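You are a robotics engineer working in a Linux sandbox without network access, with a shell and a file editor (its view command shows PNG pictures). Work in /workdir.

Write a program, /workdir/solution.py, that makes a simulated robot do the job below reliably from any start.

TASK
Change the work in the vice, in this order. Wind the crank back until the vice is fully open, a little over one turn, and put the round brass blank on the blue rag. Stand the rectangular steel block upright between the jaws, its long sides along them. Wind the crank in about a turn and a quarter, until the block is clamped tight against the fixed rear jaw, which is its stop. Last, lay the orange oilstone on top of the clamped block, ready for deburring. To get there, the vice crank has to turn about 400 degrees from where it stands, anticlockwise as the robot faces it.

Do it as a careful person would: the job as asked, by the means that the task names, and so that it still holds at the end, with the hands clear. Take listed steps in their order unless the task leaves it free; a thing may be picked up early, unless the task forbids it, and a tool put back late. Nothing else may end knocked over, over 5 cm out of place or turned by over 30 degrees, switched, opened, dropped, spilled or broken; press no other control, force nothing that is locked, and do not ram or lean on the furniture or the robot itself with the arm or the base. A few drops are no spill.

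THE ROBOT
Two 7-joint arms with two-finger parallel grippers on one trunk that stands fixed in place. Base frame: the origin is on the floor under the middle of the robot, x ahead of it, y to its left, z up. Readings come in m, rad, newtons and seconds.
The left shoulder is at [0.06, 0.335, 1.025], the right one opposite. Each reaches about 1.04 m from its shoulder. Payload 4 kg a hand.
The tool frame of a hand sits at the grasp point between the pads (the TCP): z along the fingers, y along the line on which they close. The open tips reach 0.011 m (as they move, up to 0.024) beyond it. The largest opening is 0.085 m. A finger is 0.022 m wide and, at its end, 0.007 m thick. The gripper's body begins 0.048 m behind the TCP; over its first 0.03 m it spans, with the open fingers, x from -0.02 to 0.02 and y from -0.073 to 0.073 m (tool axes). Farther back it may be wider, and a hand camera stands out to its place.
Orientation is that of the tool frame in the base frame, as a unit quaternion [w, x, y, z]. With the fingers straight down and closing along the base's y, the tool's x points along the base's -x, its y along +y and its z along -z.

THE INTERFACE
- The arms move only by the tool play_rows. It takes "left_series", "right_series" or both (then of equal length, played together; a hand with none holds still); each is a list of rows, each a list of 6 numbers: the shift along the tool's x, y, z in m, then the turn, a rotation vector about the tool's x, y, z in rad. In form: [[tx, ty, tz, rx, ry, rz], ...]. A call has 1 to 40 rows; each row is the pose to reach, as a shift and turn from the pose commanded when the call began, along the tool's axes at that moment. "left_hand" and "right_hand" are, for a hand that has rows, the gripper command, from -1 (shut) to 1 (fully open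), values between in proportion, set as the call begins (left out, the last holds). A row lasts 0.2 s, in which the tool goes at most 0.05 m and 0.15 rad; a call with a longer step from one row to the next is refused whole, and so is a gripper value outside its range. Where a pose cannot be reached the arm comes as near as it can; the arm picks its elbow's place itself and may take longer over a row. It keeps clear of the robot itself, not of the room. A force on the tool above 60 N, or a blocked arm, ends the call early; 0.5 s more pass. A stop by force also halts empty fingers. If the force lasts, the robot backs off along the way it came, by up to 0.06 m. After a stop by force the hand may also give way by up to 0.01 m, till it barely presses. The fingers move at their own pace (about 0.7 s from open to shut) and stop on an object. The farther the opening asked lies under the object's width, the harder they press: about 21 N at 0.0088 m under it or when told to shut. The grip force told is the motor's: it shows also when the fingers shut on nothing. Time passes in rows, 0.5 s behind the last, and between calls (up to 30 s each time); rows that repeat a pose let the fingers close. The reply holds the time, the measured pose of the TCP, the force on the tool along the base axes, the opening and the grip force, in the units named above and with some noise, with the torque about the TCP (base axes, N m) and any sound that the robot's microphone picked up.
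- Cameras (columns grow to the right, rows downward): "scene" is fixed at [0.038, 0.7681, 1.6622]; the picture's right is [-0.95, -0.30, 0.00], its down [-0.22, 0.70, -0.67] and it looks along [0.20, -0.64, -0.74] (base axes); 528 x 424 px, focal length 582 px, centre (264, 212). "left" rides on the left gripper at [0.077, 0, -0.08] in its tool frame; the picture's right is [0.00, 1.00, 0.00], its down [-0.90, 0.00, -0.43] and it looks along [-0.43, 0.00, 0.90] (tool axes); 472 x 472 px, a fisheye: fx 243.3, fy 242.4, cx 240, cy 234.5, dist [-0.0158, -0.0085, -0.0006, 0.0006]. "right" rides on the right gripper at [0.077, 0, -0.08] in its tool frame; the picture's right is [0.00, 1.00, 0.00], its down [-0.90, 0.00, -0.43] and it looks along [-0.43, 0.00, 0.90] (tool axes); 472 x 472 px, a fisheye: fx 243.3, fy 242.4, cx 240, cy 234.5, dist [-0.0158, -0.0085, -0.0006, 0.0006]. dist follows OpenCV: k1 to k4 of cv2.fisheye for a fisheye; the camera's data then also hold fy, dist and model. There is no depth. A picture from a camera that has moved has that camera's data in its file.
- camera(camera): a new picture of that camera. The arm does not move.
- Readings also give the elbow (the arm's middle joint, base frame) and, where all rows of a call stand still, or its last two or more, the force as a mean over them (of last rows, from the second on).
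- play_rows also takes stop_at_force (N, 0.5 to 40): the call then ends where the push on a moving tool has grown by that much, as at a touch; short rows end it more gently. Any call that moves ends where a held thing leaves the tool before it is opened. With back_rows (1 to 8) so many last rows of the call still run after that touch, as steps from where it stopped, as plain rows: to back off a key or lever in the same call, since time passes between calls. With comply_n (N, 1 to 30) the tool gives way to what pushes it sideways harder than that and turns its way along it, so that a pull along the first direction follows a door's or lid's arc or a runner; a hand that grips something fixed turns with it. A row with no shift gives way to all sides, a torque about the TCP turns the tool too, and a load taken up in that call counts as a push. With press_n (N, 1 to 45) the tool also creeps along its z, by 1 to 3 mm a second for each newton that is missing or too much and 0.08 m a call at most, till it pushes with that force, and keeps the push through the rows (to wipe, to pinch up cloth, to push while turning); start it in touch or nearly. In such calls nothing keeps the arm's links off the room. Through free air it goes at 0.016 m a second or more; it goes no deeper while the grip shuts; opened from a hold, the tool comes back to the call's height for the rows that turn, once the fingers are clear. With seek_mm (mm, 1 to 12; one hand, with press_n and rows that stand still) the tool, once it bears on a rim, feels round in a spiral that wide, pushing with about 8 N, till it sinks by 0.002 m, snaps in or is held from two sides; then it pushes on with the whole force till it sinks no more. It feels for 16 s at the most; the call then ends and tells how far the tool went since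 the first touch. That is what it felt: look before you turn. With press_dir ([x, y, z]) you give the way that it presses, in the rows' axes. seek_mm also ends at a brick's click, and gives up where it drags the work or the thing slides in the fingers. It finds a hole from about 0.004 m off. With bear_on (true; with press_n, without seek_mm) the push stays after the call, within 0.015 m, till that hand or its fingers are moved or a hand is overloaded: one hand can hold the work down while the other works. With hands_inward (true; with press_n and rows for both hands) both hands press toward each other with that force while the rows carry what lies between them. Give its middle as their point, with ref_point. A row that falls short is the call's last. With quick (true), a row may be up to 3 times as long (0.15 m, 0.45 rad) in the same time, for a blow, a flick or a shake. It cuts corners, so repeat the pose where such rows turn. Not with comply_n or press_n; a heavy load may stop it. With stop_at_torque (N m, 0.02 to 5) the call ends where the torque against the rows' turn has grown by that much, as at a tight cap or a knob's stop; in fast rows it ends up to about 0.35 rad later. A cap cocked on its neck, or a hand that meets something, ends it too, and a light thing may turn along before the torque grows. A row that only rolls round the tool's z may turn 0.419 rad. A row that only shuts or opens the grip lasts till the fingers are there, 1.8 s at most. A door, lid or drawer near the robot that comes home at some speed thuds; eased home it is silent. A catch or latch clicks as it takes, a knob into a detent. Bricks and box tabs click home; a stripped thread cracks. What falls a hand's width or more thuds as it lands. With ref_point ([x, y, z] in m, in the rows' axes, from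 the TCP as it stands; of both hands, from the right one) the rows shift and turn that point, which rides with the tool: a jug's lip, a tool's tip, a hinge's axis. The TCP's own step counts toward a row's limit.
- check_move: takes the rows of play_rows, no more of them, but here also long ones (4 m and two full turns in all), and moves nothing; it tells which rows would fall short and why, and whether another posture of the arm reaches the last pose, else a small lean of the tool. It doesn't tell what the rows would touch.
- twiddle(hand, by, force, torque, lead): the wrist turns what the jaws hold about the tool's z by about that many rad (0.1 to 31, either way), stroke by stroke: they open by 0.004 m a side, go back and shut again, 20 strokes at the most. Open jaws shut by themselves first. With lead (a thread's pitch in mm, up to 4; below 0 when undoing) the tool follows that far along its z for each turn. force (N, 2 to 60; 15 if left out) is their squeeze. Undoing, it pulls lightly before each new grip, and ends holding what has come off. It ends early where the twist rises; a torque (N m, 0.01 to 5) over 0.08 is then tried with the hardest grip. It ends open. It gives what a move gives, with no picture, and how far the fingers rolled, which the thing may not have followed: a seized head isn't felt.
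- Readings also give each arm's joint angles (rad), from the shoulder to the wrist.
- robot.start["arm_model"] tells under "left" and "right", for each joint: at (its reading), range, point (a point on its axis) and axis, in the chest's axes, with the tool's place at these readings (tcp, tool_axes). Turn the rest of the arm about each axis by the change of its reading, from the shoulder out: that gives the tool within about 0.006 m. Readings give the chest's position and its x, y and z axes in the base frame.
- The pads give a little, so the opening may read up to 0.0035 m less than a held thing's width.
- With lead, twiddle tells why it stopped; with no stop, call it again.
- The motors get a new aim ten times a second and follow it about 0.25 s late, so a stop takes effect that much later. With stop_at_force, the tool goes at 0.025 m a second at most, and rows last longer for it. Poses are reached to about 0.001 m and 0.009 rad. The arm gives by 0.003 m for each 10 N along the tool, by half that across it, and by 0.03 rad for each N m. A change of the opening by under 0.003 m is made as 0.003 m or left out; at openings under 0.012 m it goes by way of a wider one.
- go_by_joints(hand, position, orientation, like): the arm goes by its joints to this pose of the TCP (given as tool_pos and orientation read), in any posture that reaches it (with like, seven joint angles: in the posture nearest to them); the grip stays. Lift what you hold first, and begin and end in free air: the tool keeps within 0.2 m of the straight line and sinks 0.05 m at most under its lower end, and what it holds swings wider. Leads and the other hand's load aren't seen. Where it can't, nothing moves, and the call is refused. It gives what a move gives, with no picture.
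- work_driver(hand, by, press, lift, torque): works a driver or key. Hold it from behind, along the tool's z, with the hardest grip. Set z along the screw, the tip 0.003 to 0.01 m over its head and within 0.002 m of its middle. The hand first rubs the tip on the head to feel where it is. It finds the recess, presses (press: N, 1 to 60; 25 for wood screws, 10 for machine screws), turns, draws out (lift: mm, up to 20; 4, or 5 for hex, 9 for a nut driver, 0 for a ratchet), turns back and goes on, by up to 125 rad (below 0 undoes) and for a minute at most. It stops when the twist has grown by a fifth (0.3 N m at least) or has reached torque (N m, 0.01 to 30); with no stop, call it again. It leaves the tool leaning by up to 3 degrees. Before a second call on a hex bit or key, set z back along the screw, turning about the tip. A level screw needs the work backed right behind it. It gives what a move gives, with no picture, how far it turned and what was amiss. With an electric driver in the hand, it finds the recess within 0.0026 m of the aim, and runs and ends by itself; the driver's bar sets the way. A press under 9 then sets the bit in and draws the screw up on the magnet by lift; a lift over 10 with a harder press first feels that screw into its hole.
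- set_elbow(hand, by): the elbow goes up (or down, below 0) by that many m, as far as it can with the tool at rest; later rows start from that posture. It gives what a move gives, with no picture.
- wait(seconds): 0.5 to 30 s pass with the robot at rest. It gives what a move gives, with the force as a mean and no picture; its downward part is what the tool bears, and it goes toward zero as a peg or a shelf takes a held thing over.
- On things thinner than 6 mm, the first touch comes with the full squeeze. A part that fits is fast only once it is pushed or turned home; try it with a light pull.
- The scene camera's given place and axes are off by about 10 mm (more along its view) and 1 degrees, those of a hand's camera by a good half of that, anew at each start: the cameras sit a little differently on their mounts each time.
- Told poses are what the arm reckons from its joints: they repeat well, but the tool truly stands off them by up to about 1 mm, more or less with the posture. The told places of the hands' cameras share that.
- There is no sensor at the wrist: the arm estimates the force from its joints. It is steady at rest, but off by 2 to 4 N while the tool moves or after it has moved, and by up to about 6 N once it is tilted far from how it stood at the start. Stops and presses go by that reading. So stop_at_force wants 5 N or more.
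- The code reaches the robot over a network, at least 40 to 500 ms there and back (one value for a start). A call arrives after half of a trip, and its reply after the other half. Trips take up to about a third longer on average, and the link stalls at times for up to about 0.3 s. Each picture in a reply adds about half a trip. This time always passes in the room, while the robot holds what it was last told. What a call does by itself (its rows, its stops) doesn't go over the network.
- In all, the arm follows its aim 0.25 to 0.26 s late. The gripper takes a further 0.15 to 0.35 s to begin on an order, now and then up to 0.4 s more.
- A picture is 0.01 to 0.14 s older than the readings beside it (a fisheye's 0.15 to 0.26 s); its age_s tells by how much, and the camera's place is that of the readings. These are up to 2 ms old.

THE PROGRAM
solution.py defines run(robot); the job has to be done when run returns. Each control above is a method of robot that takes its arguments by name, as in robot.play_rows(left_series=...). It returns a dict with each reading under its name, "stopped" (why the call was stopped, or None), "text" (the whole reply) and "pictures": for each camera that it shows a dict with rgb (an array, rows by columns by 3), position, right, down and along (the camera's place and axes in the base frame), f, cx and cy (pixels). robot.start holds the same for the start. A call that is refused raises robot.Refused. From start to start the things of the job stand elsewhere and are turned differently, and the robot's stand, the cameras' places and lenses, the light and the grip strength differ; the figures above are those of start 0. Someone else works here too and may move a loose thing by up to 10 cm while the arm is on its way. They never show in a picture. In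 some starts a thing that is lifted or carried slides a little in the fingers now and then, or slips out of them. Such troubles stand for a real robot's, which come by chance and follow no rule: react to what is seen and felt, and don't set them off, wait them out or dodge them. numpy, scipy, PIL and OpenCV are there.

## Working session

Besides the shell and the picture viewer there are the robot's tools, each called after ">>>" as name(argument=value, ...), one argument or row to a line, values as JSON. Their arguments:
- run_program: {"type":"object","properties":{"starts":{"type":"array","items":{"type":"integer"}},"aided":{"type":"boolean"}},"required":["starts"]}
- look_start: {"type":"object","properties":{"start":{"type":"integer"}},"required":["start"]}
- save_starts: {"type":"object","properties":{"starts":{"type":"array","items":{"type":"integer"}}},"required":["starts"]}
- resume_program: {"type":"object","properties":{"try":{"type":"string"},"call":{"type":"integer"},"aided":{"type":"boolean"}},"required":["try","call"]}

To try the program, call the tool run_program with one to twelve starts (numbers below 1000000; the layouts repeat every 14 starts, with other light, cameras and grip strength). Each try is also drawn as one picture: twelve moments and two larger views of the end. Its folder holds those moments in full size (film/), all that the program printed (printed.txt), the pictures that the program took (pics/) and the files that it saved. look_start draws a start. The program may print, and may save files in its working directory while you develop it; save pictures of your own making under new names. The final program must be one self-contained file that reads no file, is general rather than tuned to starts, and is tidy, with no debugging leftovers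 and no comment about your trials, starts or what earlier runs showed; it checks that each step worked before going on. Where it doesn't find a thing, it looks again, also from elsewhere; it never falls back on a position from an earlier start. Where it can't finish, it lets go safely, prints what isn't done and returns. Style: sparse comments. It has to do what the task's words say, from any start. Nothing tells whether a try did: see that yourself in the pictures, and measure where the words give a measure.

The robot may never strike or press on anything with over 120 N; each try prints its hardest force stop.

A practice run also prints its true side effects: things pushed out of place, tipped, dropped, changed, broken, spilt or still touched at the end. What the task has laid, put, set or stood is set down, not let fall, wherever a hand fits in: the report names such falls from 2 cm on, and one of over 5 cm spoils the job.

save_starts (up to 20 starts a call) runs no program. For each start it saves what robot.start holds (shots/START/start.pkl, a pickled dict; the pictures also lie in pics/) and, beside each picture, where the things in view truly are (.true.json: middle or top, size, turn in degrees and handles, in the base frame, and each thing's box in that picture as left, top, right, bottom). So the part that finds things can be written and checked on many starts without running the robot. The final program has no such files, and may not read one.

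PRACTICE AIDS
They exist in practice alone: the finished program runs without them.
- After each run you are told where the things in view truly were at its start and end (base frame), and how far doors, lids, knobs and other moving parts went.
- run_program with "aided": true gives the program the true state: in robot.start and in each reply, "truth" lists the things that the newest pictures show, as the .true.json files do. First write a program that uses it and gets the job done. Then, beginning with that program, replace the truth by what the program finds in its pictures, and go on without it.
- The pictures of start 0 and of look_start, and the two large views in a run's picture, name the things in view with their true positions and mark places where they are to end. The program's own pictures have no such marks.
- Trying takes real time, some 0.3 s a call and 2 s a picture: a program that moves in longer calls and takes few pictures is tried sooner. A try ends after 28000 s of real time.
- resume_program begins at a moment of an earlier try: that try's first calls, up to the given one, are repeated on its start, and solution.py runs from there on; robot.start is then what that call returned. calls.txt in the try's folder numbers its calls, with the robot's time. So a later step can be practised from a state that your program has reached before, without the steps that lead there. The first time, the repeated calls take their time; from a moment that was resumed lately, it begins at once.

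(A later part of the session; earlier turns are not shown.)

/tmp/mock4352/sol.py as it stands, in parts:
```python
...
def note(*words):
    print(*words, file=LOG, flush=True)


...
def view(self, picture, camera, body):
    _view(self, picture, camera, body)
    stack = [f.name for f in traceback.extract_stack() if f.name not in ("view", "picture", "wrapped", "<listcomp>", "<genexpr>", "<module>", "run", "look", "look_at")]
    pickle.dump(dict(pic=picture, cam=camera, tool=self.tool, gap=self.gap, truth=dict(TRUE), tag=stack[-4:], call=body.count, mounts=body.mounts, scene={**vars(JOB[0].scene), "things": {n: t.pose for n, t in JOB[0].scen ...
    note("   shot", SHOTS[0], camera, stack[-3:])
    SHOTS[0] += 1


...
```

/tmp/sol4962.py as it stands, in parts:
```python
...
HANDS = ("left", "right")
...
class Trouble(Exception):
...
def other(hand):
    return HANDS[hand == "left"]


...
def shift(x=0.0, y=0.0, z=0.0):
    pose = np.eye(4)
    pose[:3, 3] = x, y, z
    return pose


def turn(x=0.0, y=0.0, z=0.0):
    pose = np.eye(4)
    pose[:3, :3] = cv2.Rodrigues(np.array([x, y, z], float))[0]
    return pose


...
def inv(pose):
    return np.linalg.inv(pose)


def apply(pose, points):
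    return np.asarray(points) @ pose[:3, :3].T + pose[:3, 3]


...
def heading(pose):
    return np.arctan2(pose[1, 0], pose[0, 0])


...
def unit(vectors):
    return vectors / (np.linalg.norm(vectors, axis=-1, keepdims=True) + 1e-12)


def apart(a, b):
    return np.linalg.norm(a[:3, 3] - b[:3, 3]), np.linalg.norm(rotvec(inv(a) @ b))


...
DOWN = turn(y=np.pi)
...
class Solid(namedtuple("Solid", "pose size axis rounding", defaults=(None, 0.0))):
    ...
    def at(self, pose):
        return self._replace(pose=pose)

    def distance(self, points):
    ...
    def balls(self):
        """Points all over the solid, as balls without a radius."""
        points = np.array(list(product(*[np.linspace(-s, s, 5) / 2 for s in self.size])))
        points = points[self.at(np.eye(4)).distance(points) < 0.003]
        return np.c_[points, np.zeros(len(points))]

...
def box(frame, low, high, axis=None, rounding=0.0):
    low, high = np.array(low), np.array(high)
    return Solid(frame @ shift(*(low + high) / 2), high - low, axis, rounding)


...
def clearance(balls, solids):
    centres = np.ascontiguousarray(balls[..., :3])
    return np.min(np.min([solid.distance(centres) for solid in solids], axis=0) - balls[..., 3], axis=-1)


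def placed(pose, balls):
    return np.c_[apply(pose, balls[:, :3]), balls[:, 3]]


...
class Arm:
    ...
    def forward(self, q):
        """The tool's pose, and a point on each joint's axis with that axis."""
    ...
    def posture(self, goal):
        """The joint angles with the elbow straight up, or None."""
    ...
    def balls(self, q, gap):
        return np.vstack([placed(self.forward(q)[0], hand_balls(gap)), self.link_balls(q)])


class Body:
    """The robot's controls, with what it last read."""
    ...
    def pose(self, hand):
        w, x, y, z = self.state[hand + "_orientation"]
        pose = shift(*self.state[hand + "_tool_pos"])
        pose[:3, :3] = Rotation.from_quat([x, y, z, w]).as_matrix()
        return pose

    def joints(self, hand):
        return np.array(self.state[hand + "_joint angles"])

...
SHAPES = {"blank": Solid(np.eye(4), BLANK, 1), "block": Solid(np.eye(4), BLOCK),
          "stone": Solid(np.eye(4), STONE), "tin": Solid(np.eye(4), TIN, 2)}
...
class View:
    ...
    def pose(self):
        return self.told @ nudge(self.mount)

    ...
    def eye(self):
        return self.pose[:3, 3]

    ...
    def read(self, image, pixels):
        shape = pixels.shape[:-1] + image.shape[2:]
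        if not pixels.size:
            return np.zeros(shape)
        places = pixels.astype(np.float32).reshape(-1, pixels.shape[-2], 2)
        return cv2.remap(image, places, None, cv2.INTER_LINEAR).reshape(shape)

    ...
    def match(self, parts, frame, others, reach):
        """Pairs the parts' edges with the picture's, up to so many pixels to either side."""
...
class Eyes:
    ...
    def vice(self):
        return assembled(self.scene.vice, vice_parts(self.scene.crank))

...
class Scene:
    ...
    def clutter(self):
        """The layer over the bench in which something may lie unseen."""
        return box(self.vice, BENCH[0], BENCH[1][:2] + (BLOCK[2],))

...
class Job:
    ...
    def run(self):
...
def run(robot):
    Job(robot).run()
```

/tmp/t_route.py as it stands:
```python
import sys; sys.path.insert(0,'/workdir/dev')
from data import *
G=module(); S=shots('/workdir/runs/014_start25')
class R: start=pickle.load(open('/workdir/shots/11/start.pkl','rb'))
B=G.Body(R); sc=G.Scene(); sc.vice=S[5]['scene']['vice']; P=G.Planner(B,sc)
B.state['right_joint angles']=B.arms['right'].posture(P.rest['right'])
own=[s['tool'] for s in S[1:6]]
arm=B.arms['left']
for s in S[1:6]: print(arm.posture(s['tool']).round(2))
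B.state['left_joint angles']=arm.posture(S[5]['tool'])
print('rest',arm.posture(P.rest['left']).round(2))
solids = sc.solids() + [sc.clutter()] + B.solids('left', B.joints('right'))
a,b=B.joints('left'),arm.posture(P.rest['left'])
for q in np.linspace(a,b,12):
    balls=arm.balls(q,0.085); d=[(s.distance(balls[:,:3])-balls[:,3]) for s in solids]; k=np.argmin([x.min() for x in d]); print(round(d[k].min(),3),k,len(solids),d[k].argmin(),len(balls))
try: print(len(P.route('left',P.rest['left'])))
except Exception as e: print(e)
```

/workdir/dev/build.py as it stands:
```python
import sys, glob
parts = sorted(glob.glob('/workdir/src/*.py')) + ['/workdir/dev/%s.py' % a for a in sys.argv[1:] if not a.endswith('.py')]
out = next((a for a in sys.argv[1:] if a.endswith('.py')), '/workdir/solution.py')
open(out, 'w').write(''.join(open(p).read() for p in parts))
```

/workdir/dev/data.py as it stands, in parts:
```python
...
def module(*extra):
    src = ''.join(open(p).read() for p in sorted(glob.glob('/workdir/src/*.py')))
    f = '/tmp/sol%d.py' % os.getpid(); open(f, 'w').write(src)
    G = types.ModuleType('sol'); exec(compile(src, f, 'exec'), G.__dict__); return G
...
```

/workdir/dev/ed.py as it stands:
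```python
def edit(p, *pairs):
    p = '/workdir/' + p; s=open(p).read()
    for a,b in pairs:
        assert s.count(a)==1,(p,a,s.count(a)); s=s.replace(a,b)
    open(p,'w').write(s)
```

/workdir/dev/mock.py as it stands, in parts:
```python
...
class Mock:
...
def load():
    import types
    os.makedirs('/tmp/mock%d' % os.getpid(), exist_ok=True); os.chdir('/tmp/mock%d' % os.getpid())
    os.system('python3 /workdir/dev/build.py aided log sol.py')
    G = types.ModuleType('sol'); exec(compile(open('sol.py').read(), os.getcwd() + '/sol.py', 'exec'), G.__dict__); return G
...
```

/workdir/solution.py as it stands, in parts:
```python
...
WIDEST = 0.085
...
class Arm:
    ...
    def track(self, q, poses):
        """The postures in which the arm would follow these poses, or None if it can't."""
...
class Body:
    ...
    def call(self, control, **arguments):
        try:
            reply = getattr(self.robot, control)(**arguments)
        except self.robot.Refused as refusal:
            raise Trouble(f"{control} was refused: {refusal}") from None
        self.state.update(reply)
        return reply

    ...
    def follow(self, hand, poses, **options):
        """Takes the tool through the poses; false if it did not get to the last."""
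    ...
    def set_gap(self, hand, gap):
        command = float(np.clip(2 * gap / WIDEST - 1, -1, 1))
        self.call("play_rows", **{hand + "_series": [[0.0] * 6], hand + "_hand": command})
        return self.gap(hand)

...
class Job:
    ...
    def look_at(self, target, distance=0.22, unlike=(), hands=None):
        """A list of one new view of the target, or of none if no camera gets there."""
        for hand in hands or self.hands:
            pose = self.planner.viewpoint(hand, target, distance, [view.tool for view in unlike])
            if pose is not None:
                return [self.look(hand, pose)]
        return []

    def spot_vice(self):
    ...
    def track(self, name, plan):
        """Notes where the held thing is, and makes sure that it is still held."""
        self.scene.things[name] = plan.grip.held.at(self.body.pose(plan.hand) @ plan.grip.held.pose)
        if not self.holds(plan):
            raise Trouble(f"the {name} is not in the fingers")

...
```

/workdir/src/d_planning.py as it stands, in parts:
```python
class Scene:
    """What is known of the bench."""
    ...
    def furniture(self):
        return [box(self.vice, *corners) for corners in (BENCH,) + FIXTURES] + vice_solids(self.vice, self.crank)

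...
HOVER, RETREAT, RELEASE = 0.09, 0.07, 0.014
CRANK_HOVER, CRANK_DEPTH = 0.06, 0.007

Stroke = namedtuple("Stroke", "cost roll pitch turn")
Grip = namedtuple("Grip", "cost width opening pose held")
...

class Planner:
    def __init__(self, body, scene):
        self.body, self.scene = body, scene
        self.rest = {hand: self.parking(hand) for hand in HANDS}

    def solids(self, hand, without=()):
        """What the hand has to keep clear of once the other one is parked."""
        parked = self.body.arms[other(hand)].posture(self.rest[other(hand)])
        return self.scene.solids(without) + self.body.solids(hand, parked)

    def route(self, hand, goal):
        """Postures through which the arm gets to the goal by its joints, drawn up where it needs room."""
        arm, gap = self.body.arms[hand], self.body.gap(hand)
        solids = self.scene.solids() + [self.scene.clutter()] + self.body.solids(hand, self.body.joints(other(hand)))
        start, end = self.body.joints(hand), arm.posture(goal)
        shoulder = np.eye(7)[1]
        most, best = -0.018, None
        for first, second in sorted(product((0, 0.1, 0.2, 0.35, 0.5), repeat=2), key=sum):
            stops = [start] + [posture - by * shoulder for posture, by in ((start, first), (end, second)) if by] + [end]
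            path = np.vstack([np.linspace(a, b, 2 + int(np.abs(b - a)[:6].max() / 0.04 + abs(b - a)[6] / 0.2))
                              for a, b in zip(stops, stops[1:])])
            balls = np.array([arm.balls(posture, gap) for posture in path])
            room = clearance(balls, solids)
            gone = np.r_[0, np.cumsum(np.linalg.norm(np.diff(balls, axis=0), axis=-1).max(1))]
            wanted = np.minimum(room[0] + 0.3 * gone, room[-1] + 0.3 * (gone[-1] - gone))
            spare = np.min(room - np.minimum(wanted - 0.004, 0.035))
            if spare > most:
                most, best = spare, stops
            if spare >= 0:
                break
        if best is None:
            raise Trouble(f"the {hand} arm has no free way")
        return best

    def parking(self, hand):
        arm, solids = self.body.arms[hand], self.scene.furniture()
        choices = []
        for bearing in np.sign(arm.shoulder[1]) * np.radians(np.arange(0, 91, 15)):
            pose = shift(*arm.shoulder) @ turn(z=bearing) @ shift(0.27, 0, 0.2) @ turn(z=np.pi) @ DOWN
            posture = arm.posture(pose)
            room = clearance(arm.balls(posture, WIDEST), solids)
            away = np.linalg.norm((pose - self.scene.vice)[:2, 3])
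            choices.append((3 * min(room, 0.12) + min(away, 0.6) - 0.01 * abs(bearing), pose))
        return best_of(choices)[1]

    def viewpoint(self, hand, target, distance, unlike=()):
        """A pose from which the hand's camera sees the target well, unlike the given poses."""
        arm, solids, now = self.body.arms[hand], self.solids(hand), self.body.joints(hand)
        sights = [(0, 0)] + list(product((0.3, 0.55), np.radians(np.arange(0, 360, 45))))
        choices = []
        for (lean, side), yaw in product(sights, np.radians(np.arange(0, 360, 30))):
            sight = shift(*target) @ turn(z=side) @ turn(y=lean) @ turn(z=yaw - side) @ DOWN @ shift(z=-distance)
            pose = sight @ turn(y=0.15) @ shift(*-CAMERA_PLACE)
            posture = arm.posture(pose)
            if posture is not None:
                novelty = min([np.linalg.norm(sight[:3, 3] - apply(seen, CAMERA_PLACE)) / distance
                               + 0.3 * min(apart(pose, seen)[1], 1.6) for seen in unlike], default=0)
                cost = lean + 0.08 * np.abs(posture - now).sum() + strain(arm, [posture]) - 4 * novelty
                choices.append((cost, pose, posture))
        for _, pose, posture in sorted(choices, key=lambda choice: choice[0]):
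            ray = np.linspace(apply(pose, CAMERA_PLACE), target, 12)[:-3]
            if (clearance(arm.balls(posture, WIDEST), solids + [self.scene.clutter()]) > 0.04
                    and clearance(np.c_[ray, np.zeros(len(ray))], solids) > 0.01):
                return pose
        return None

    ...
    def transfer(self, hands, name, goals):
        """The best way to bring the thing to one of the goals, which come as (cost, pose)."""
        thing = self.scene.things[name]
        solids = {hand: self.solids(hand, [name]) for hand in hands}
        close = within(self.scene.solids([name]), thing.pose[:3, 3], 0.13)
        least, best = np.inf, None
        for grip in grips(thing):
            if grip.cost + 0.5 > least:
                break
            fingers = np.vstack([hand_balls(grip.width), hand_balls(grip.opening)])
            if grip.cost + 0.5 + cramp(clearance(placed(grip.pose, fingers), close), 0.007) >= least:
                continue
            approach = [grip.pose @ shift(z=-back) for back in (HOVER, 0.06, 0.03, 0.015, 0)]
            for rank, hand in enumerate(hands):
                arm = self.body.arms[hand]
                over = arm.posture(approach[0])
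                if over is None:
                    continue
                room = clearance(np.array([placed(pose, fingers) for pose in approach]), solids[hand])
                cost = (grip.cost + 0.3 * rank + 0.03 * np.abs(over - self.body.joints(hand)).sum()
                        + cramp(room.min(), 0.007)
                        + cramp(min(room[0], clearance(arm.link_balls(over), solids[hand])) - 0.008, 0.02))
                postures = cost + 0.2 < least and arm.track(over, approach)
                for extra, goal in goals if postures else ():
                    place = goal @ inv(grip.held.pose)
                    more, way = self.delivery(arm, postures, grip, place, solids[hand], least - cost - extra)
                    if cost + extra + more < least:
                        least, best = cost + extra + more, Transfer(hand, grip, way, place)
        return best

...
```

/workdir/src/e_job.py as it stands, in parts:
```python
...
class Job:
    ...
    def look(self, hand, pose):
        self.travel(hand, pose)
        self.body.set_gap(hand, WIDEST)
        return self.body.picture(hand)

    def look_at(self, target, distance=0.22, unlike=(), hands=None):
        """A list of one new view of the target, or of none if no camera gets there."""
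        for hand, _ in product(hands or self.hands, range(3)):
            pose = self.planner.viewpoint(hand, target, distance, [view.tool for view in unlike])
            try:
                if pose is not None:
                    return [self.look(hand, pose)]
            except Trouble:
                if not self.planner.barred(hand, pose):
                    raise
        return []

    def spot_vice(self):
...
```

```bash
cd /workdir/dev && cat > fuzz.py <<'E'
"""random layouts through the kinematic mock"""
import sys, time, traceback, io, contextlib, numpy as np
from mock import *
def layout(seed, wide):
    rng = np.random.default_rng(seed)
    def moved(s):
        G = s.G; D = G.shift(*s.vice[:3, 3]) @ G.shift(*rng.uniform(-0.015, 0.015, 2)) @ G.turn(z=rng.uniform(-0.03, 0.03)) @ G.inv(G.shift(*s.vice[:3, 3]))
        for t in s.th.values():
            for k in ('centre', 'top'):
                if k in t: t[k] = G.apply(D, t[k]).tolist()
            if 'yaw' in t: t['yaw'] += np.degrees(G.heading(D))
        s.vice = D @ s.vice; sc = G.Scene(); sc.vice = s.vice
        solids = sc.furniture()[1:] + [G.SHAPES['tin'].at(G.shift(*s.th['scrap tin']['centre'])), G.box(s.vice, (-0.085, 0.16, 0), (0.115, 0.36, 0.05))]
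        for name, key in (('block', 'milled steel block'), ('stone', 'oilstone')):
            for _ in range(1000):
                u, v, yaw = rng.uniform(0, 0.26 if name == 'block' else 0.41), rng.uniform(-0.11, 0.115), rng.uniform(-np.pi, np.pi)
                if name == 'block' and v < 0.04 and not wide: continue
                th = G.SHAPES[name].at(s.vice @ G.shift(u, v, G.SHAPES[name].size[2] / 2) @ G.turn(z=yaw))
                if G.clearance(G.placed(th.pose, th.balls()), solids) > (0.006 if wide else 0.015): break
            solids.append(th); s.th[key].update(centre=th.pose[:3, 3].tolist(), yaw=np.degrees(G.heading(th.pose)))
            s.info = getattr(s, 'info', '') + ' %s %.0f %.0f %.0f' % (name, u * 1e3, v * 1e3, np.degrees(yaw))
    return moved
if __name__ == '__main__':
    a, b, wide = map(int, sys.argv[1:4])
    for seed in range(a, b):
        G = load(); t = time.time(); out = io.StringIO(); m = Mock(G, seed % 14, layout(seed, wide))
        with contextlib.redirect_stdout(out):
            try: G.run(m)
            except Exception: traceback.print_exc(limit=-3)
        text = out.getvalue().strip().split('\n'); uniq = list(dict.fromkeys(text))
        print(seed, 'L%d' % (seed % 14), '%.0fs' % (time.time() - t), 'ok' if text == ['Done.'] else m.info + ' ' + ' | '.join(u[:90] for u in uniq[:4]) + ' (%d)' % len(text), flush=True)
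E
python3 - <<'E'
from ed import edit
edit('src/d_planning.py',
('''        shoulder = np.eye(7)[1]
        most, best = -0.018, None
        for first, second in sorted(product((0, 0.1, 0.2, 0.35, 0.5), repeat=2), key=sum):
            stops = [start] + [posture - by * shoulder for posture, by in ((start, first), (end, second)) if by] + [end]
''','''        most, best = -0.018, None
        for first, second in sorted(product((0, 0.1, 0.2, 0.35, 0.5, 1), repeat=2), key=sum):
            stops = [start] + drawn_up(arm, start, first) + drawn_up(arm, end, second)[::-1] + [end]
'''),
('''class Planner:
''','''def aloft(arm, bearing, radius, height):
    return shift(*arm.shoulder) @ turn(z=bearing) @ shift(radius, 0, height) @ turn(z=np.pi) @ DOWN


def drawn_up(arm, posture, by):
    """The postures that raise the arm by so much at the shoulder or, from 1 on, fold it in high over it."""
    shoulder = np.eye(7)[1]
    if by < 1:
        return [posture - by * shoulder] if by else []
    return [posture - 0.2 * shoulder, np.r_[posture[0], arm.posture(aloft(arm, 0, 0.22, 0.33))[1:6], posture[6]]]


class Planner:
'''),
('''            pose = shift(*arm.shoulder) @ turn(z=bearing) @ shift(0.27, 0, 0.2) @ turn(z=np.pi) @ DOWN
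''','''            pose = aloft(arm, bearing, 0.27, 0.2)
'''))
E
cat >> /tmp/t_route.py <<'E'
print(np.round(P.route('left',P.rest['left']),2)); print(arm.low.round(2),arm.high.round(2))
E
OMP_NUM_THREADS=1 python3 /tmp/t_route.py | tail -9
```

```text
-0.014 4 30 37 62
-0.103 4 30 37 62
-0.094 4 30 0 62
-0.064 4 30 11 62
-0.002 4 30 12 62
0.043 4 30 12 62
0.09 4 30 11 62
0.14 4 30 11 62
'NoneType' object is not subscriptableTraceback (most recent call last):
  File "/tmp/t_route.py", line 18, in <module>
    print(np.round(P.route('left',P.rest['left']),2)); print(arm.low.round(2),arm.high.round(2))
                   ~~~~~~~^^^^^^^^^^^^^^^^^^^^^^^
  File "/tmp/sol4982.py", line 1045, in route
    stops = [start] + drawn_up(arm, start, first) + drawn_up(arm, end, second)[::-1] + [end]
                                                    ~~~~~~~~^^^^^^^^^^^^^^^^^^
  File "/tmp/sol4982.py", line 1025, in drawn_up
    return [posture - 0.2 * shoulder, np.r_[posture[0], arm.posture(aloft(arm, 0, 0.22, 0.33))[1:6], posture[6]]]
                                                        ~~~~~~~~~~~~~~~~~~~~~~~~~~~~~~~~~~~~~~^^^^^
TypeError: 'NoneType' object is not subscriptable
```

```bash
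cd /workdir && cat > /tmp/t2.py <<'E'
import sys; sys.path.insert(0,'/workdir/dev')
from data import *
G=module()
class R: start=pickle.load(open('/workdir/shots/11/start.pkl','rb'))
B=G.Body(R); arm=B.arms['left']
print(arm.low.round(2),arm.high.round(2),arm.upper,arm.fore,arm.wrist)
for r in (0.15,0.18,0.2,0.22,0.27):
    for h in (0.2,0.25,0.28,0.3,0.33):
        q=arm.posture(G.aloft(arm,0,r,h)); print(r,h,None if q is None else q[[1,3,5]].round(2),end=' | ')
    print()
for q in ([0,-0.35,0,1.4,0,1.7,0],[0,-0.45,0,1.35,0,1.85,0],[0,-0.5,0,1.35,0,1.86,0]):
    P,pts,_=arm.forward(np.array(q)); print((P[:3,3]-arm.shoulder).round(2),(pts[3]-arm.shoulder).round(2))
E
OMP_NUM_THREADS=1 python3 /tmp/t2.py
```

```text
[-3.01 -2.16 -3.01  0.27 -3.01 -2.   -3.01] [3.01 2.16 3.01 2.49 3.01 2.   3.01] 0.4207458628468031 0.31443449731932466 0.3095034248600243
0.15 0.2 [-0.34  1.54  1.94] | 0.15 0.25 None | 0.15 0.28 None | 0.15 0.3 None | 0.15 0.33 None | 
0.18 0.2 [-0.27  1.5   1.91] | 0.18 0.25 None | 0.18 0.28 None | 0.18 0.3 None | 0.18 0.33 None | 
0.2 0.2 [-0.23  1.48  1.89] | 0.2 0.25 None | 0.2 0.28 None | 0.2 0.3 None | 0.2 0.33 None | 
0.22 0.2 [-0.18  1.44  1.88] | 0.22 0.25 None | 0.22 0.28 None | 0.22 0.3 None | 0.22 0.33 None | 
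0.27 0.2 [-0.07  1.35  1.86] | 0.27 0.25 None | 0.27 0.28 None | 0.27 0.3 None | 0.27 0.33 None | 
[ 0.24 -0.01  0.27] [-0.15  0.    0.4 ]
[ 0.18 -0.01  0.29] [-0.19  0.    0.38]
[ 0.16 -0.01  0.3 ] [-0.21  0.    0.37]
```

```bash
cd /workdir/dev && python3 - <<'E'
from ed import edit
edit('src/d_planning.py',
('''def aloft(arm, bearing, radius, height):
    return shift(*arm.shoulder) @ turn(z=bearing) @ shift(radius, 0, height) @ turn(z=np.pi) @ DOWN


def drawn_up(arm, posture, by):
''','''def drawn_up(posture, by):
'''),
('''np.r_[posture[0], arm.posture(aloft(arm, 0, 0.22, 0.33))[1:6], posture[6]]]''','''np.r_[posture[0], FOLDED, posture[6]]]'''),
('''drawn_up(arm, start, first) + drawn_up(arm, end, second)''','''drawn_up(start, first) + drawn_up(end, second)'''),
('''            pose = aloft(arm, bearing, 0.27, 0.2)
''','''            pose = shift(*arm.shoulder) @ turn(z=bearing) @ shift(0.27, 0, 0.2) @ turn(z=np.pi) @ DOWN
'''),
('''CRANK_HOVER, CRANK_DEPTH = 0.06, 0.007
''','''CRANK_HOVER, CRANK_DEPTH = 0.06, 0.007
FOLDED = (-0.45, 0, 1.35, 0, 1.85)
'''))
E
export OMP_NUM_THREADS=1 OPENBLAS_NUM_THREADS=1; python3 /tmp/t_route.py | tail -8
(python3 fuzz.py 0 21 0 > /tmp/f0.txt 2>&1 & python3 fuzz.py 21 42 0 > /tmp/f1.txt 2>&1; wait); cat /tmp/f0.txt /tmp/f1.txt | grep -v ok$; cat /tmp/f0.txt /tmp/f1.txt | grep -c ok$
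```

```text
0.14 4 30 11 62
5
[[ 1.38  0.21  0.    1.82  0.4   0.79 -1.1 ]
 [ 1.38  0.01  0.    1.82  0.4   0.79 -1.1 ]
 [ 1.38 -0.45  0.    1.35  0.    1.85 -1.1 ]
 [-1.3  -0.26  0.    1.35 -0.    1.86 -0.  ]
 [-1.3  -0.06  0.    1.35 -0.    1.86 -0.  ]]
[-3.01 -2.16 -3.01  0.27 -3.01 -2.   -3.01] [3.01 2.16 3.01 2.49 3.01 2.   3.01]
0 L0 19s  block 158 54 16 stone 383 74 -179 Could not yet lay the oilstone on the block: the left arm has no free way | Done. (2)
1 L1 13s  block 250 53 15 stone 353 87 -10 Could not yet stand the block between the jaws: the right arm has no free way | Done. (2)
14 L0 25s  block 198 51 -12 stone 398 -43 -13 Could not yet lay the oilstone on the block: the left arm has no free way | Not done: lay the oilstone on the block; check the finished work (15)
15 L1 15s  block 254 66 124 stone 365 -22 -97 Could not yet stand the block between the jaws: the right arm has no free way | Done. (2)
26 L12 15s  block 185 73 17 stone 395 7 -107 Could not yet lay the oilstone on the block: the left arm has no free way | Done. (2)
37
```

```bash
cd /workdir/dev && cat > /tmp/t3.py <<'E'
import sys; sys.path.insert(0,'/workdir/dev')
from fuzz import *
for seed in map(int,sys.argv[1:]):
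    G=load(); G.PATIENCE=1; old=G.Planner.route
    def route(self,hand,goal):
        try: return old(self,hand,goal)
        except G.Trouble:
            arm=self.body.arms[hand]; a,b=self.body.joints(hand),arm.posture(goal); print(seed,hand,a.round(2),b.round(2),[f.name for f in traceback.extract_stack() if f.name!='wrapped'][-6:-1])
            print('  from',G.apply(G.inv(self.scene.vice),self.body.pose(hand)[:3,3]).round(2),'to',G.apply(G.inv(self.scene.vice),goal[:3,3]).round(2))
            solids = self.scene.solids() + [self.scene.clutter()] + self.body.solids(hand, self.body.joints(G.other(hand))); o=[]
            for q in np.linspace(a,b,12):
                balls=arm.balls(q,0.085); d=[(s.distance(balls[:,:3])-balls[:,3]) for s in solids]; k=np.argmin([x.min() for x in d]); o.append('%.3f s%d b%d'%(d[k].min(),k,d[k].argmin()))
            print('  ',*o,sep=' | '); raise
    G.Planner.route=route
    G.run(Mock(G,seed%14,layout(seed,0)))
E
export OMP_NUM_THREADS=1 OPENBLAS_NUM_THREADS=1; python3 /tmp/t3.py 0 1 14 15 26 | grep -v "^Not\|^Could"
```

```text
0 left [-1.58 -0.06  0.    1.34  0.    1.86  0.01] [ 0.19  0.64  0.    1.24  0.07  0.92 -0.21] ['pick_and_place', 'hover', 'look', 'travel', 'go']
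  from [-0.31  0.43  0.36] to [0.35 0.07 0.12]
   | 0.160 s27 b61 | 0.152 s4 b16 | 0.094 s4 b16 | 0.028 s4 b16 | -0.034 s4 b17 | -0.053 s4 b42 | -0.065 s4 b37 | -0.020 s4 b37 | 0.009 s3 b9 | -0.016 s2 b0 | -0.043 s2 b21 | 0.003 s2 b37
1 right [-1.57 -0.06  0.    1.34  0.    1.86 -0.  ] [ 0.12  0.73  0.    0.88 -0.    1.53 -0.66] ['pick_and_place', 'hover', 'look', 'travel', 'go']
  from [ 0.09 -0.61  0.36] to [0.25 0.05 0.16]
   | 0.160 s28 b61 | 0.160 s28 b61 | 0.160 s28 b61 | 0.158 s28 b61 | 0.155 s28 b61 | 0.151 s28 b61 | 0.146 s28 b61 | 0.076 s8 b41 | 0.025 s8 b46 | -0.030 s5 b53 | -0.034 s7 b53 | 0.030 s2 b37
14 left [-1.58 -0.06  0.    1.34  0.    1.86  0.01] [ 0.3   0.6   0.    1.41  0.07  0.61 -0.13] ['pick_and_place', 'hover', 'look', 'travel', 'go']
  from [-0.3   0.44  0.36] to [ 0.35 -0.03  0.11]
   | 0.160 s27 b61 | 0.135 s4 b16 | 0.071 s4 b16 | -0.001 s4 b16 | -0.044 s4 b19 | -0.075 s4 b27 | -0.045 s4 b37 | 0.005 s3 b2 | -0.003 s2 b0 | -0.028 s2 b21 | -0.012 s2 b32 | 0.035 s26 b0
15 right [-1.57 -0.06  0.    1.34  0.    1.86 -0.  ] [ 0.12  0.8   0.    0.76 -0.    1.59 -1.9 ] ['pick_and_place', 'hover', 'look', 'travel', 'go']
  from [ 0.08 -0.61  0.36] to [0.25 0.07 0.16]
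   | 0.160 s28 b61 | 0.160 s28 b61 | 0.159 s28 b61 | 0.157 s28 b61 | 0.154 s28 b61 | 0.149 s28 b61 | 0.144 s28 b61 | 0.082 s8 b32 | 0.040 s5 b53 | -0.037 s5 b53 | -0.039 s7 b53 | 0.038 s6 b53
26 left [-1.58 -0.06  0.    1.34  0.    1.86  0.01] [ 0.38  0.97  0.    0.7   0.54  1.37 -1.67] ['pick_and_place', 'hover', 'look', 'travel', 'go']
  from [-0.35  0.33  0.36] to [ 0.36 -0.04  0.11]
   | 0.160 s27 b61 | 0.160 s27 b61 | 0.147 s4 b16 | 0.074 s4 b16 | 0.007 s4 b16 | -0.015 s4 b46 | -0.027 s4 b46 | 0.018 s3 b0 | 0.008 s3 b27 | -0.013 s2 b0 | -0.002 s7 b53 | 0.028 s26 b21
```

```bash
cd /workdir/dev && python3 - <<'E'
from ed import edit
edit('src/d_planning.py',
('''def drawn_up(posture, by):
    """The postures that raise the arm by so much at the shoulder or, from 1 on, fold it in high over it."""
    shoulder = np.eye(7)[1]
    if by < 1:
        return [posture - by * shoulder] if by else []
    return [posture - 0.2 * shoulder, np.r_[posture[0], FOLDED, posture[6]]]
''','''def exits(arm, posture):
    """Ways to draw the arm up, back or right in from a posture, as (cost, postures)."""
    tool, up, folded = arm.forward(posture)[0], -np.eye(7)[1], np.r_[posture[0], FOLDED, posture[6]]
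    ways = [(0, []), (1, [posture + 0.2 * up, folded])] + [(by, [posture + by * up]) for by in (0.1, 0.2, 0.35, 0.5)]
    inward = unit((arm.shoulder - tool[:3, 3]) * (1, 1, 0)) + (0, 0, 0.2)
    for by in (0.1, 0.2):
        back = arm.posture(shift(*by * inward) @ tool)
        if back is not None and np.abs(back - posture).max() < 1:
            ways += [(4 * by, [back]), (4 * by + 0.3, [back, back + 0.3 * up]), (4 * by + 1, [back, folded])]
    return ways
'''),
('''        for first, second in sorted(product((0, 0.1, 0.2, 0.35, 0.5, 1), repeat=2), key=sum):
            stops = [start] + drawn_up(start, first) + drawn_up(end, second)[::-1] + [end]
''','''        pairs = product(exits(arm, start), exits(arm, end))
        for (_, out), (_, into) in sorted(pairs, key=lambda pair: pair[0][0] + pair[1][0]):
            stops = [start] + out + into[::-1] + [end]
'''),
('''        if best is None:
            raise Trouble(f"the {hand} arm has no free way")
        return best
''','''        if best is None:
            self.dead_ends[hand].append(goal)
            raise Trouble(f"the {hand} arm has no free way")
        return best

    def barred(self, hand, pose):
        return any(distance + 0.1 * angle < 0.05 for distance, angle in (apart(pose, end) for end in self.dead_ends[hand]))
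'''),
('''        self.rest = {hand: self.parking(hand) for hand in HANDS}
''','''        self.rest = {hand: self.parking(hand) for hand in HANDS}
        self.dead_ends = {hand: [] for hand in HANDS}
'''),
('''                    and clearance(np.c_[ray, np.zeros(len(ray))], solids) > 0.01):
''','''                    and clearance(np.c_[ray, np.zeros(len(ray))], solids) > 0.01 and not self.barred(hand, pose)):
'''),
('''                if over is None:
                    continue
''','''                if over is None or self.barred(hand, approach[0]):
                    continue
'''))
edit('src/e_job.py',
('''        for hand in hands or self.hands:
            pose = self.planner.viewpoint(hand, target, distance, [view.tool for view in unlike])
            if pose is not None:
                return [self.look(hand, pose)]
        return []
''','''        for hand, _ in product(hands or self.hands, range(3)):
            pose = self.planner.viewpoint(hand, target, distance, [view.tool for view in unlike])
            try:
                if pose is not None:
                    return [self.look(hand, pose)]
            except Trouble:
                if not self.planner.barred(hand, pose):
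                    raise
        return []
'''))
E
export OMP_NUM_THREADS=1 OPENBLAS_NUM_THREADS=1
(for s in 0 14 26; do python3 fuzz.py $s $((s+1)) 0; done > /tmp/f0.txt 2>&1 & for s in 1 15; do python3 fuzz.py $s $((s+1)) 0; done > /tmp/f1.txt 2>&1; wait); cat /tmp/f0.txt /tmp/f1.txt
(python3 fuzz.py 42 70 0 > /tmp/f0.txt 2>&1 & python3 fuzz.py 70 98 0 > /tmp/f1.txt 2>&1; wait); cat /tmp/f0.txt /tmp/f1.txt | grep -v ok$; cat /tmp/f0.txt /tmp/f1.txt | grep -c ok$
```

```text
0 L0 21s  block 158 54 16 stone 383 74 -179 Could not yet lay the oilstone on the block: the left arm has no free way | Done. (2)
14 L0 16s ok
26 L12 13s ok
1 L1 12s ok
15 L1 13s ok
74 L4 39s  block 137 92 -24 stone 401 73 83 Could not yet lay the oilstone on the block: the stone is out of reach | Not done: lay the oilstone on the block; check the finished work (15)
55
```

```bash
cd /workdir && python3 - <<'E'
import glob,re,numpy as np
for r in sorted(glob.glob('runs/01[1-4]_*')):
    L=open(r+'/log.txt').read().split('\n'); ctx=''
    held=None
    for i,l in enumerate(L):
        if l.startswith('> '): ctx=l
        if l.startswith('> take'): pass
        m=re.match(r'   truth: (.*?) (\[.*?\]) (\S+) -> (\[.*?\]) (\S+) (\S+)',l)
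        if m:
            a,b=np.array(eval(m[2])),np.array(eval(m[4]))
            if abs(a[2]-b[2])<0.002 and np.linalg.norm(a-b)>0.015 and a[2]<0.9: print(r[5:],m[1],(b-a).round(3),m[3],m[5],ctx)
        if 'left the tool' in l: print(r[5:],'SLIP',ctx)
E
```

```text
011_start22 SLIP > park left
011_start24 milled steel block [-0.048  0.026  0.   ] 151.0 159.0 > park left
011_start24 SLIP > park left
011_start25 milled steel block [ 0.    -0.073  0.   ] -54.0 -55.0 > park right
011_start27 milled steel block [ 0.063 -0.032  0.   ] -171.0 -173.0 > park left
014_start26 milled steel block [ 0.049 -0.019  0.   ] -127.0 -128.0 > take block
014_start27 oilstone [-0.031 -0.017  0.   ] 79.0 80.0 > convey block
```

```bash
cd /workdir && grep -l "left the tool" runs/*/log.txt runs/*/calls.txt runs/*/printed.txt 2>/dev/null; for r in 011_start22 011_start24; do grep -B3 -A5 "left the tool" runs/$r/log.txt | cut -c1-260; echo; done; grep -h -i "slip\|slid" runs/*/printed.txt runs/*/calls.txt | head
```

```text
runs/010_start2/log.txt
runs/010_start7/log.txt
runs/011_start22/log.txt
runs/011_start24/log.txt
211 466.7 camera {'camera': 'right'} crank 459.4  
   shot 26 right ['_run_code', 'bring', 'pick_and_place']
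212 469.1 play_rows {'right_series': 1, 'right_hand': -1.0} p [0.5512, 0.0757, 0.8915] F [-2.6, -0.5, 0.2] gap 0.0279 crank 459.4  
213 470.5 play_rows {'right_series': 15} p [0.55, 0.0762, 0.9506] F [-1.2, -0.2, -0.6] gap 0.0 crank 459.4 stopped in row 5 (right hand): the held thing left the tool; the comma 
214 472.1 play_rows {'right_series': 1, 'right_hand': -0.01} p [0.5498, 0.0763, 0.9506] F [-1.2, -1.1, 0.1] gap 0.0418 crank 459.4  
215 473.8 play_rows {'right_series': 5} p [0.5493, 0.0756, 1.0204] F [-1.5, 0.9, 0.3] gap 0.0418 crank 459.4  
> locate stone
> park left
216 479.2 go_by_joints {} p [0.4945, 0.1086, 1.0606] F [-0.2, 1.0, 0.3] gap 0.0418 crank 459.4  

   shot 21 right ['_run_code', 'bring', 'pick_and_place']
125 237.0 play_rows {'right_series': 1, 'right_hand': -1.0} p [0.6135, -0.1736, 0.9049] F [-3.4, 1.9, 1.3] gap 0.0701 crank 0.6  
   truth: milled steel block [0.614, -0.173, 0.89] 151.0 -> [0.566, -0.147, 0.89] 159.0 0
126 239.5 play_rows {'right_series': 16} p [0.526, -0.1401, 1.016] F [-2.1, -0.2, -0.5] gap 0.0012 crank 0.6 stopped in row 10 (right hand): the held thing left the tool; the comm 
127 241.2 play_rows {'right_series': 1, 'right_hand': 0.98} p [0.5259, -0.1399, 1.0162] F [-2.1, -0.2, -0.1] gap 0.084 crank 0.6  
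128 242.8 play_rows {'right_series': 5} p [0.5267, -0.1523, 1.0844] F [0.1, 2.1, -0.8] gap 0.084 crank 0.6  
> locate block
> park left
129 244.9 go_by_joints {} p [0.494, -0.0833, 1.1308] F [-1.1, -0.6, 1.8] gap 0.084 crank 0.6  

{'stopped': None, 'text': "right hand would fall short: row 1, 2 (row 1: the arm would meet the robot's body; short by 0.09 m and 0.0 rad; another posture of the arm reaches the last pose)", 'right hand would fall short': "row 1, 2 (row 1: the arm would meet the robot's body; short by 0.09 m and 0.0 rad; another posture of the arm reaches the last pose)", 'truth': [{'name': 'vice crank', 'centre': [0.392, -0.146, 0.907], 'handles': [[0.33, -0.172, 0.939]], 'moves': 'turns', 'axis': [1.0, 0.0, 0.0], 'pivot': [0.396, -0.13, 0.888], 'now': 399.6, 'shut_open': [0.0, 3312.0]}, {'name': 'short brass blank', 'centre': [0.505, -0.107, 0.925], 'size': [0.04, 0.04, 0.05], 'yaw': 180.0, 'tilt': 90, 'foot_top_z': [0.901, 0.948]}, {'name': 'blue rag', 'centre': [0.516, 0.13, 0.863], 'corners': [[0.625, 0.04, 0.864], [0.608, 0.236, 0.863], [0.409, 0.221, 0.863], [0.429, 0.023, 0.866]], 'top_z': 0.871, 'own_corners': [[0.409, 0.221, 0.863], [0.429, 0.023, 0.866], [0.625, 0.04, 0.864], [0.608, 0.236, 0.863]], 'lies_open': 1.0}, {'name': 'milled steel block', 'centre': [0.67, -0.035, 0.89], 'size': [0.07, 0.04, 0.06], 'yaw': -60.0, 'tilt': 0, 'foot_top_z': [0.86, 0.92]}, {'name': 'vice jaws', 'top': [0.502, -0.13, 0.905], 'size': [0.08, 0.046], 'yaw': -90.0}, {'name': 'oilstone', 'centre': [0.669, -0.145, 0.872], 'size': [0.1, 0.028, 0.024], 'yaw': 15.0, 'tilt': 0, 'foot_top_z': [0.86, 0.884]}, {'name': 'gauge lever', 'centre': [0.511, 0.376, 1.157], 'handles': [[0.483, 0.371, 1.176]], 'moves': 'turns', 'axis': [0.0, -1.0, 0.0], 'pivot': [0.565, 0.389, 1.12],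 'now': 0.0, 'shut_open': [0.0, 70.0]}, {'name': 'gauge zero button', 'centre': [0.532, 0.448, 1.093], 'handles': [[0.526, 0.448, 1.093]], 'moves': 'slides', 'axis': [1.0, 0.0, 0.0], 'now': -0.0, 'shut_open': [0.0, 0.004]}, {'name': 'gauge on button', 'centre': [0.532, 0.412, 1.093], 'handles': [[0.526, 0.412, 1.093]], 'moves': 'slides', 'axis': [1.0, 0.0, 0.0], 'now': -0.0, 'shut_open': [0.0, 0.004]}, {'name': 'vice jaw', 'centre': [0.467, -0.13, 0.922], 'moves': 'slides', 'axis': [1.0, 0.0, 0.0], 'now': 0.0056, 'shut_open': [-0.002, 0.046]}, {'name': 'gauge probe', 'centre': [0.565, 0.43, 1.055], 'moves': 'slides', 'axis': [0.0, 0.0, -1.0], 'now': 0.0, 'shut_open': [0.0, 0.105]}, {'name': 'cleaner stop button', 'centre': [0.672, 0.043, 0.902], 'handles': [[0.666, 0.043, 0.902]], 'moves': 'slides', 'axis': [1.0, 0.0, 0.0], 'now': -0.0, 'shut_open': [0.0, 0.004]}, {'name': 'cleaner start button', 'centre': [0.672, 0.078, 0.902], 'handles': [[0.666, 0.078, 0.902]], 'moves': 'slides', 'axis': [1.0, 0.0, 0.0], 'now': -0.0, 'shut_open': [0.0, 0.004]}, {'name': 'cleaner lid', 'centre': [0.784, 0.14, 1.031], 'handles': [[0.715, 0.14, 1.065]], 'moves': 'turns', 'axis': [0.0, 1.0, 0.0], 'pivot': [0.894, 0.14, 1.03], 'now': -0.0, 'shut_open': [0.0, 104.0]}, {'name': 'height gauge', 'centre': [0.59, 0.43, 1.047], 'size': [0.17, 0.22, 0.375], 'yaw': -90.0, 'tilt': 0, 'foot_top_z': [0.86, 1.235]}, {'name': 'cleaner timer', 'centre': [0.665, 0.188, 0.9], 'handles': [[0.659, 0.188, 0.9]], 'moves': 'turns', 'axis': [1.0, 0.0, 0.0], 'pivot': [0.678, 0.188, 0.9], 'now': -45.0, 'shut_open': [-45.0, 45.0]}], 'pictures': {}}
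```

```bash
cd /workdir && cat > dev/drop.py <<'E'


# ---------------------------------------------------------------- dev: lets each thing go once on its way, to try the recovery
_convey, DROPPED, RNG, TRIES = Job.convey, set(), np.random.default_rng(), {}


def convey(self, name, plan):
    if name in DROPPED:
        return _convey(self, name, plan)
    DROPPED.add(name)
    near = [np.hypot(*apply(inv(self.scene.vice), pose[:3, 3])[:2]) < 0.13 for pose in plan.way]
    odds = np.array([(k >= 3) * (3.0 if n else 1.0) for k, n in enumerate(near)])
    k = RNG.choice(len(odds), p=odds / odds.sum())
    self.body.follow(plan.hand, plan.way[:k])
    note("DROP", name, k, len(odds), (apply(inv(self.scene.vice), (self.body.aim[plan.hand] @ plan.grip.held.pose)[:3, 3]) * 1e3).round())
    self.body.follow(plan.hand, plan.way[k:k + 2], **{plan.hand + "_hand": float(min(1, 2 * (plan.grip.width + 0.014) / WIDEST - 1))})
    self.body.call("wait", seconds=0.6)
    self.body.set_gap(plan.hand, 0)
    self.track(name, plan)
    return _convey(self, name, plan._replace(way=plan.way[min(k + 2, len(odds) - 1):]))


_bring = Job.bring


def bring(self, name):
    TRIES[name] = TRIES.get(name, 0) + 1
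    if TRIES[name] > 4:
        note("GIVE UP", name)
        print("GIVE UP", name)
        self.done.add("check")
        if name == "block":
            self.done |= {"clamp", "stone"}
        return
    _bring(self, name)


Job.convey, Job.bring = convey, bring
E
cp solution.py old/solution_v2_plain.py; python3 dev/build.py log drop && python3 -c "import ast;ast.parse(open('solution.py').read())"
```

```text
(no output)
```

>>> run_program(
  starts=[28,29,30,31,32,33,35,36,37,39,40,41],
  aided=true,
)

```text
start 28: the program ran to its end; ended at 1069 s after 401 calls; force stops 0; side effects: none; picture: runs/015_start28/film.png
truly, at the start (base frame, m): vice crank middle [0.242, 0.154, 0.907], turned to 399.6 degrees (shut 0.0, open 3312.0); short brass blank middle [0.355, 0.193, 0.925], turned 180.0 degrees; blue rag middle [0.366, 0.43, 0.863], its own corners [[0.259, 0.521, 0.863], [0.279, 0.323, 0.866], [0.475, 0.341, 0.864], [0.458, 0.536, 0.863]], 100% lying open; milled steel block middle [0.352, 0.28, 0.89], turned 79.0 degrees; vice jaws top [0.352, 0.17, 0.905], turned -90.0 degrees; oilstone middle [0.429, 0.069, 0.872], turned 0.0 degrees; gauge lever middle [0.36, 0.676, 1.157], turned to 0.0 degrees (shut 0.0, open 70.0); vice jaw middle [0.317, 0.17, 0.922], slid to 0.0056 (shut -0.002, open 0.046); gauge on button middle [0.381, 0.712, 1.093], slid to -0.0 (shut 0.0, open 0.004); scrap tin middle [0.63, 0.12, 0.89], turned -90.0 degrees; steel offcut middle [0.614, 0.129, 0.871], turned -90.0 degrees; steel offcut middle [0.63, 0.102, 0.868], turned -90.0 degrees; steel offcut middle [0.646, 0.129, 0.869], turned -90.0 degrees; gauge zero button middle [0.381, 0.748, 1.093], slid to -0.0 (shut 0.0, open 0.004); gauge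 probe middle [0.415, 0.73, 1.055], slid to 0.0 (shut 0.0, open 0.105); cleaner stop button middle [0.522, 0.343, 0.902], slid to -0.0 (shut 0.0, open 0.004)
truly, at the end (base frame, m): vice crank middle [0.242, 0.145, 0.884], turned to 458.7 degrees (shut 0.0, open 3312.0); short brass blank middle [0.352, 0.433, 0.882], turned -91.0 degrees; blue rag middle [0.369, 0.43, 0.863], its own corners [[0.261, 0.521, 0.863], [0.28, 0.323, 0.866], [0.477, 0.339, 0.864], [0.46, 0.537, 0.863]], 100% lying open; milled steel block middle [0.355, 0.17, 0.935], turned 90.0 degrees; vice jaws top [0.352, 0.17, 0.905], turned -90.0 degrees; oilstone middle [0.354, 0.17, 0.977], turned -90.0 degrees; gauge probe middle [0.415, 0.73, 1.055], slid to 0.0 (shut 0.0, open 0.105)
truly, parts that move: vice crank turns from 0 (shut) to 3312 (open) degrees: 399.6 at the start, 0 to 458.8 on the way, 458.7 at the end; gauge lever turns from 0 (shut) to 70 (open) degrees: 0 at the start, 0 to 0 on the way, 0 at the end; vice jaw slides from -2 (shut) to 46 (open) mm: 5.6 at the start, 0 to 6.4 on the way, 6.4 at the end; gauge on button slides from 0 (shut) to 4 (open) mm: -0 at the start, -0 to -0 on the way, -0 at the end; gauge zero button slides from 0 (shut) to 4 (open) mm: -0 at the start, -0 to -0 on the way, -0 at the end; gauge probe slides from 0 (shut) to 105 (open) mm: 0 at the start, 0 to 0 on the way, 0 at the end; cleaner stop button slides from 0 (shut) to 4 (open) mm: -0 at the start, -0 to -0 on the way, -0 at the end; cleaner start button slides from 0 (shut) to 4 (open) mm: -0 at the start, -0 to -0 on the way, -0 at the end
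Could not yet put the blank on the rag: the blank is not in the fingers
Could not yet put the blank on the rag: the blank is not to be seen
Could not yet stand the block between the jaws: play_rows was refused: row 1 steps farther than a row can; nothing moved
Could not yet lay the oilstone on the block: the stone is not in the fingers
Done.

start 29: the program ran to its end; ended at 1047 s after 417 calls; force stops 0; side effects: blank was dropped, not set down; short brass blank was let fall 10 cm into its place; picture: runs/015_start29/film.png
truly, at the start (base frame, m): vice crank middle [0.351, -0.062, 0.907], turned to 399.6 degrees (shut 0.0, open 3312.0); short brass blank middle [0.458, -0.114, 0.925], turned 135.0 degrees; blue rag middle [0.634, 0.045, 0.863], its own corners [[0.622, 0.185, 0.863], [0.497, 0.031, 0.866], [0.647, -0.095, 0.864], [0.774, 0.055, 0.863]], 100% lying open; milled steel block middle [0.623, -0.223, 0.89], turned 34.0 degrees; vice jaws top [0.44, -0.129, 0.905], turned -135.0 degrees; oilstone middle [0.525, -0.061, 0.872], turned 124.0 degrees; vice jaw middle [0.415, -0.104, 0.922], slid to 0.0056 (shut -0.002, open 0.046); emergency stop middle [0.651, -0.389, 1.335], slid to 0.0 (shut 0.0, open 0.008); scrap tin middle [0.601, -0.361, 0.89], turned -135.0 degrees; gauge lever middle [0.804, 0.223, 1.157], turned to 0.0 degrees (shut 0.0, open 70.0); cleaner stop button middle [0.682, -0.126, 0.902], slid to -0.0 (shut 0.0, open 0.004); cleaner start button middle [0.707, -0.101, 0.902], slid to -0.0 (shut 0.0, open 0.004); steel offcut middle [0.619, -0.365, 0.869], turned -135.0 degrees; cleaner timer middle [0.78, -0.019, 0.9], turned to -45.0 degrees (shut -45.0, open 45.0); gauge on button middle [0.844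, 0.234, 1.093], slid to -0.0 (shut 0.0, open 0.004); cleaner lid middle [0.83, -0.137, 1.031], turned to -0.0 degrees (shut 0.0, open 104.0)
truly, at the end (base frame, m): vice crank middle [0.345, -0.069, 0.884], turned to 458.5 degrees (shut 0.0, open 3312.0); short brass blank middle [0.518, -0.062, 0.88], turned 164.0 degrees; blue rag middle [0.635, 0.046, 0.864], its own corners [[0.622, 0.185, 0.863], [0.508, 0.033, 0.885], [0.646, -0.095, 0.864], [0.774, 0.055, 0.863]], 98% lying open; milled steel block middle [0.442, -0.131, 0.935], turned 45.0 degrees; vice jaws top [0.44, -0.129, 0.905], turned -135.0 degrees; oilstone middle [0.559, -0.044, 0.872], turned 103.0 degrees
truly, parts that move: vice crank turns from 0 (shut) to 3312 (open) degrees: 399.6 at the start, 0.3 to 458.5 on the way, 458.5 at the end; vice jaw slides from -2 (shut) to 46 (open) mm: 5.6 at the start, 0 to 6.4 on the way, 6.4 at the end; emergency stop slides from 0 (shut) to 8 (open) mm: 0 at the start, 0 to 0 on the way, 0 at the end; gauge lever turns from 0 (shut) to 70 (open) degrees: 0 at the start, 0 to 0 on the way, 0 at the end; cleaner stop button slides from 0 (shut) to 4 (open) mm: -0 at the start, -0 to -0 on the way, -0 at the end; cleaner start button slides from 0 (shut) to 4 (open) mm: -0 at the start, -0 to -0 on the way, -0 at the end; cleaner timer turns from -45 (shut) to 45 (open) degrees: -45 at the start, -45 to -45 on the way, -45 at the end; gauge on button slides from 0 (shut) to 4 (open) mm: -0 at the start, -0 to -0 on the way, -0 at the end
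Could not yet put the blank on the rag: the blank is not in the fingers
Could not yet put the blank on the rag: the blank is not to be seen
Could not yet put the blank on the rag: the blank is not to be seen
Could not yet put the blank on the rag: the blank is not to be seen
GIVE UP blank
Could not yet stand the block between the jaws: the block is not in the fingers
Could not yet lay the oilstone on the block: the hand met something on its way to the stone
Could not yet lay the oilstone on the block: the hand met something on its way to the stone
Could not yet lay the oilstone on the block: the hand met something on its way to the stone
Could not yet lay the oilstone on the block: the hand met something on its way to the stone
GIVE UP stone
Done.

start 30: the program ran to its end; ended at 701 s after 298 calls; force stops 0; side effects: vice block tipped; picture: runs/015_start30/film.png
truly, at the start (base frame, m): vice crank middle [0.316, -0.027, 0.907], turned to 399.6 degrees (shut 0.0, open 3312.0); short brass blank middle [0.423, -0.079, 0.925], turned 135.0 degrees; blue rag middle [0.598, 0.08, 0.863], its own corners [[0.587, 0.221, 0.863], [0.461, 0.066, 0.866], [0.612, -0.059, 0.864], [0.738, 0.091, 0.863]], 100% lying open; milled steel block middle [0.591, -0.177, 0.89], turned -33.0 degrees; vice jaws top [0.404, -0.093, 0.905], turned -135.0 degrees; oilstone middle [0.433, -0.248, 0.872], turned -40.0 degrees; scrap tin middle [0.566, -0.325, 0.89], turned -135.0 degrees; steel offcut middle [0.561, -0.308, 0.871], turned -135.0 degrees; steel offcut middle [0.553, -0.338, 0.868], turned -135.0 degrees; steel offcut middle [0.583, -0.33, 0.869], turned -135.0 degrees; vice jaw middle [0.38, -0.069, 0.922], slid to 0.0056 (shut -0.002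, open 0.046); cleaner stop button middle [0.647, -0.091, 0.902], slid to -0.0 (shut 0.0, open 0.004); ultrasonic cleaner plug middle [0.805, -0.409, 1.02], turned -135.0 degrees; cleaner start button middle [0.671, -0.066, 0.902], slid to -0.0 (shut 0.0, open 0.004); reset button middle [0.775, -0.217, 1.335], slid to -0.0 (shut 0.0, open 0.004); cleaner lid middle [0.795, -0.102, 1.031], turned to -0.0 degrees (shut 0.0, open 104.0)
truly, at the end (base frame, m): vice crank middle [0.309, -0.033, 0.884], turned to 458.4 degrees (shut 0.0, open 3312.0); short brass blank middle [0.601, 0.081, 0.882], turned 120.0 degrees; blue rag middle [0.604, 0.083, 0.863], its own corners [[0.586, 0.222, 0.863], [0.467, 0.063, 0.866], [0.623, -0.056, 0.864], [0.743, 0.1, 0.863]], 100% lying open; milled steel block middle [0.407, -0.096, 0.935], turned -135.0 degrees; vice jaws top [0.404, -0.093, 0.905], turned -135.0 degrees; oilstone middle [0.416, -0.149, 0.957], turned 18.0 degrees
truly, parts that move: vice crank turns from 0 (shut) to 3312 (open) degrees: 399.6 at the start, 0 to 458.5 on the way, 458.4 at the end; vice jaw slides from -2 (shut) to 46 (open) mm: 5.6 at the start, 0 to 6.4 on the way, 6.4 at the end; cleaner stop button slides from 0 (shut) to 4 (open) mm: -0 at the start, -0 to -0 on the way, -0 at the end; cleaner start button slides from 0 (shut) to 4 (open) mm: -0 at the start, -0 to -0 on the way, -0 at the end; reset button slides from 0 (shut) to 4 (open) mm: -0 at the start, -0 to -0 on the way, -0 at the end; cleaner lid turns from 0 (shut) to 104 (open) degrees: -0 at the start, -0 to -0 on the way, -0 at the end; gauge lever turns from 0 (shut) to 70 (open) degrees: 0 at the start, 0 to 0 on the way, 0 at the end; cleaner timer turns from -45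 (shut) to 45 (open) degrees: -45 at the start, -45 to -45 on the way, -45 at the end
Could not yet put the blank on the rag: the blank is not in the fingers
Could not yet stand the block between the jaws: play_rows was refused: row 1 steps farther than a row can; nothing moved
Could not yet lay the oilstone on the block: the stone is not in the fingers
Could not yet lay the oilstone on the block: the hand met something on its way to the stone
Could not yet lay the oilstone on the block: the hand met something on its way to the stone
Could not yet lay the oilstone on the block: the hand met something on its way to the stone
GIVE UP stone
Done.

start 31: the program ran to its end; ended at 925 s after 347 calls; force stops 0; side effects: vice block tipped; picture: runs/015_start31/film.png
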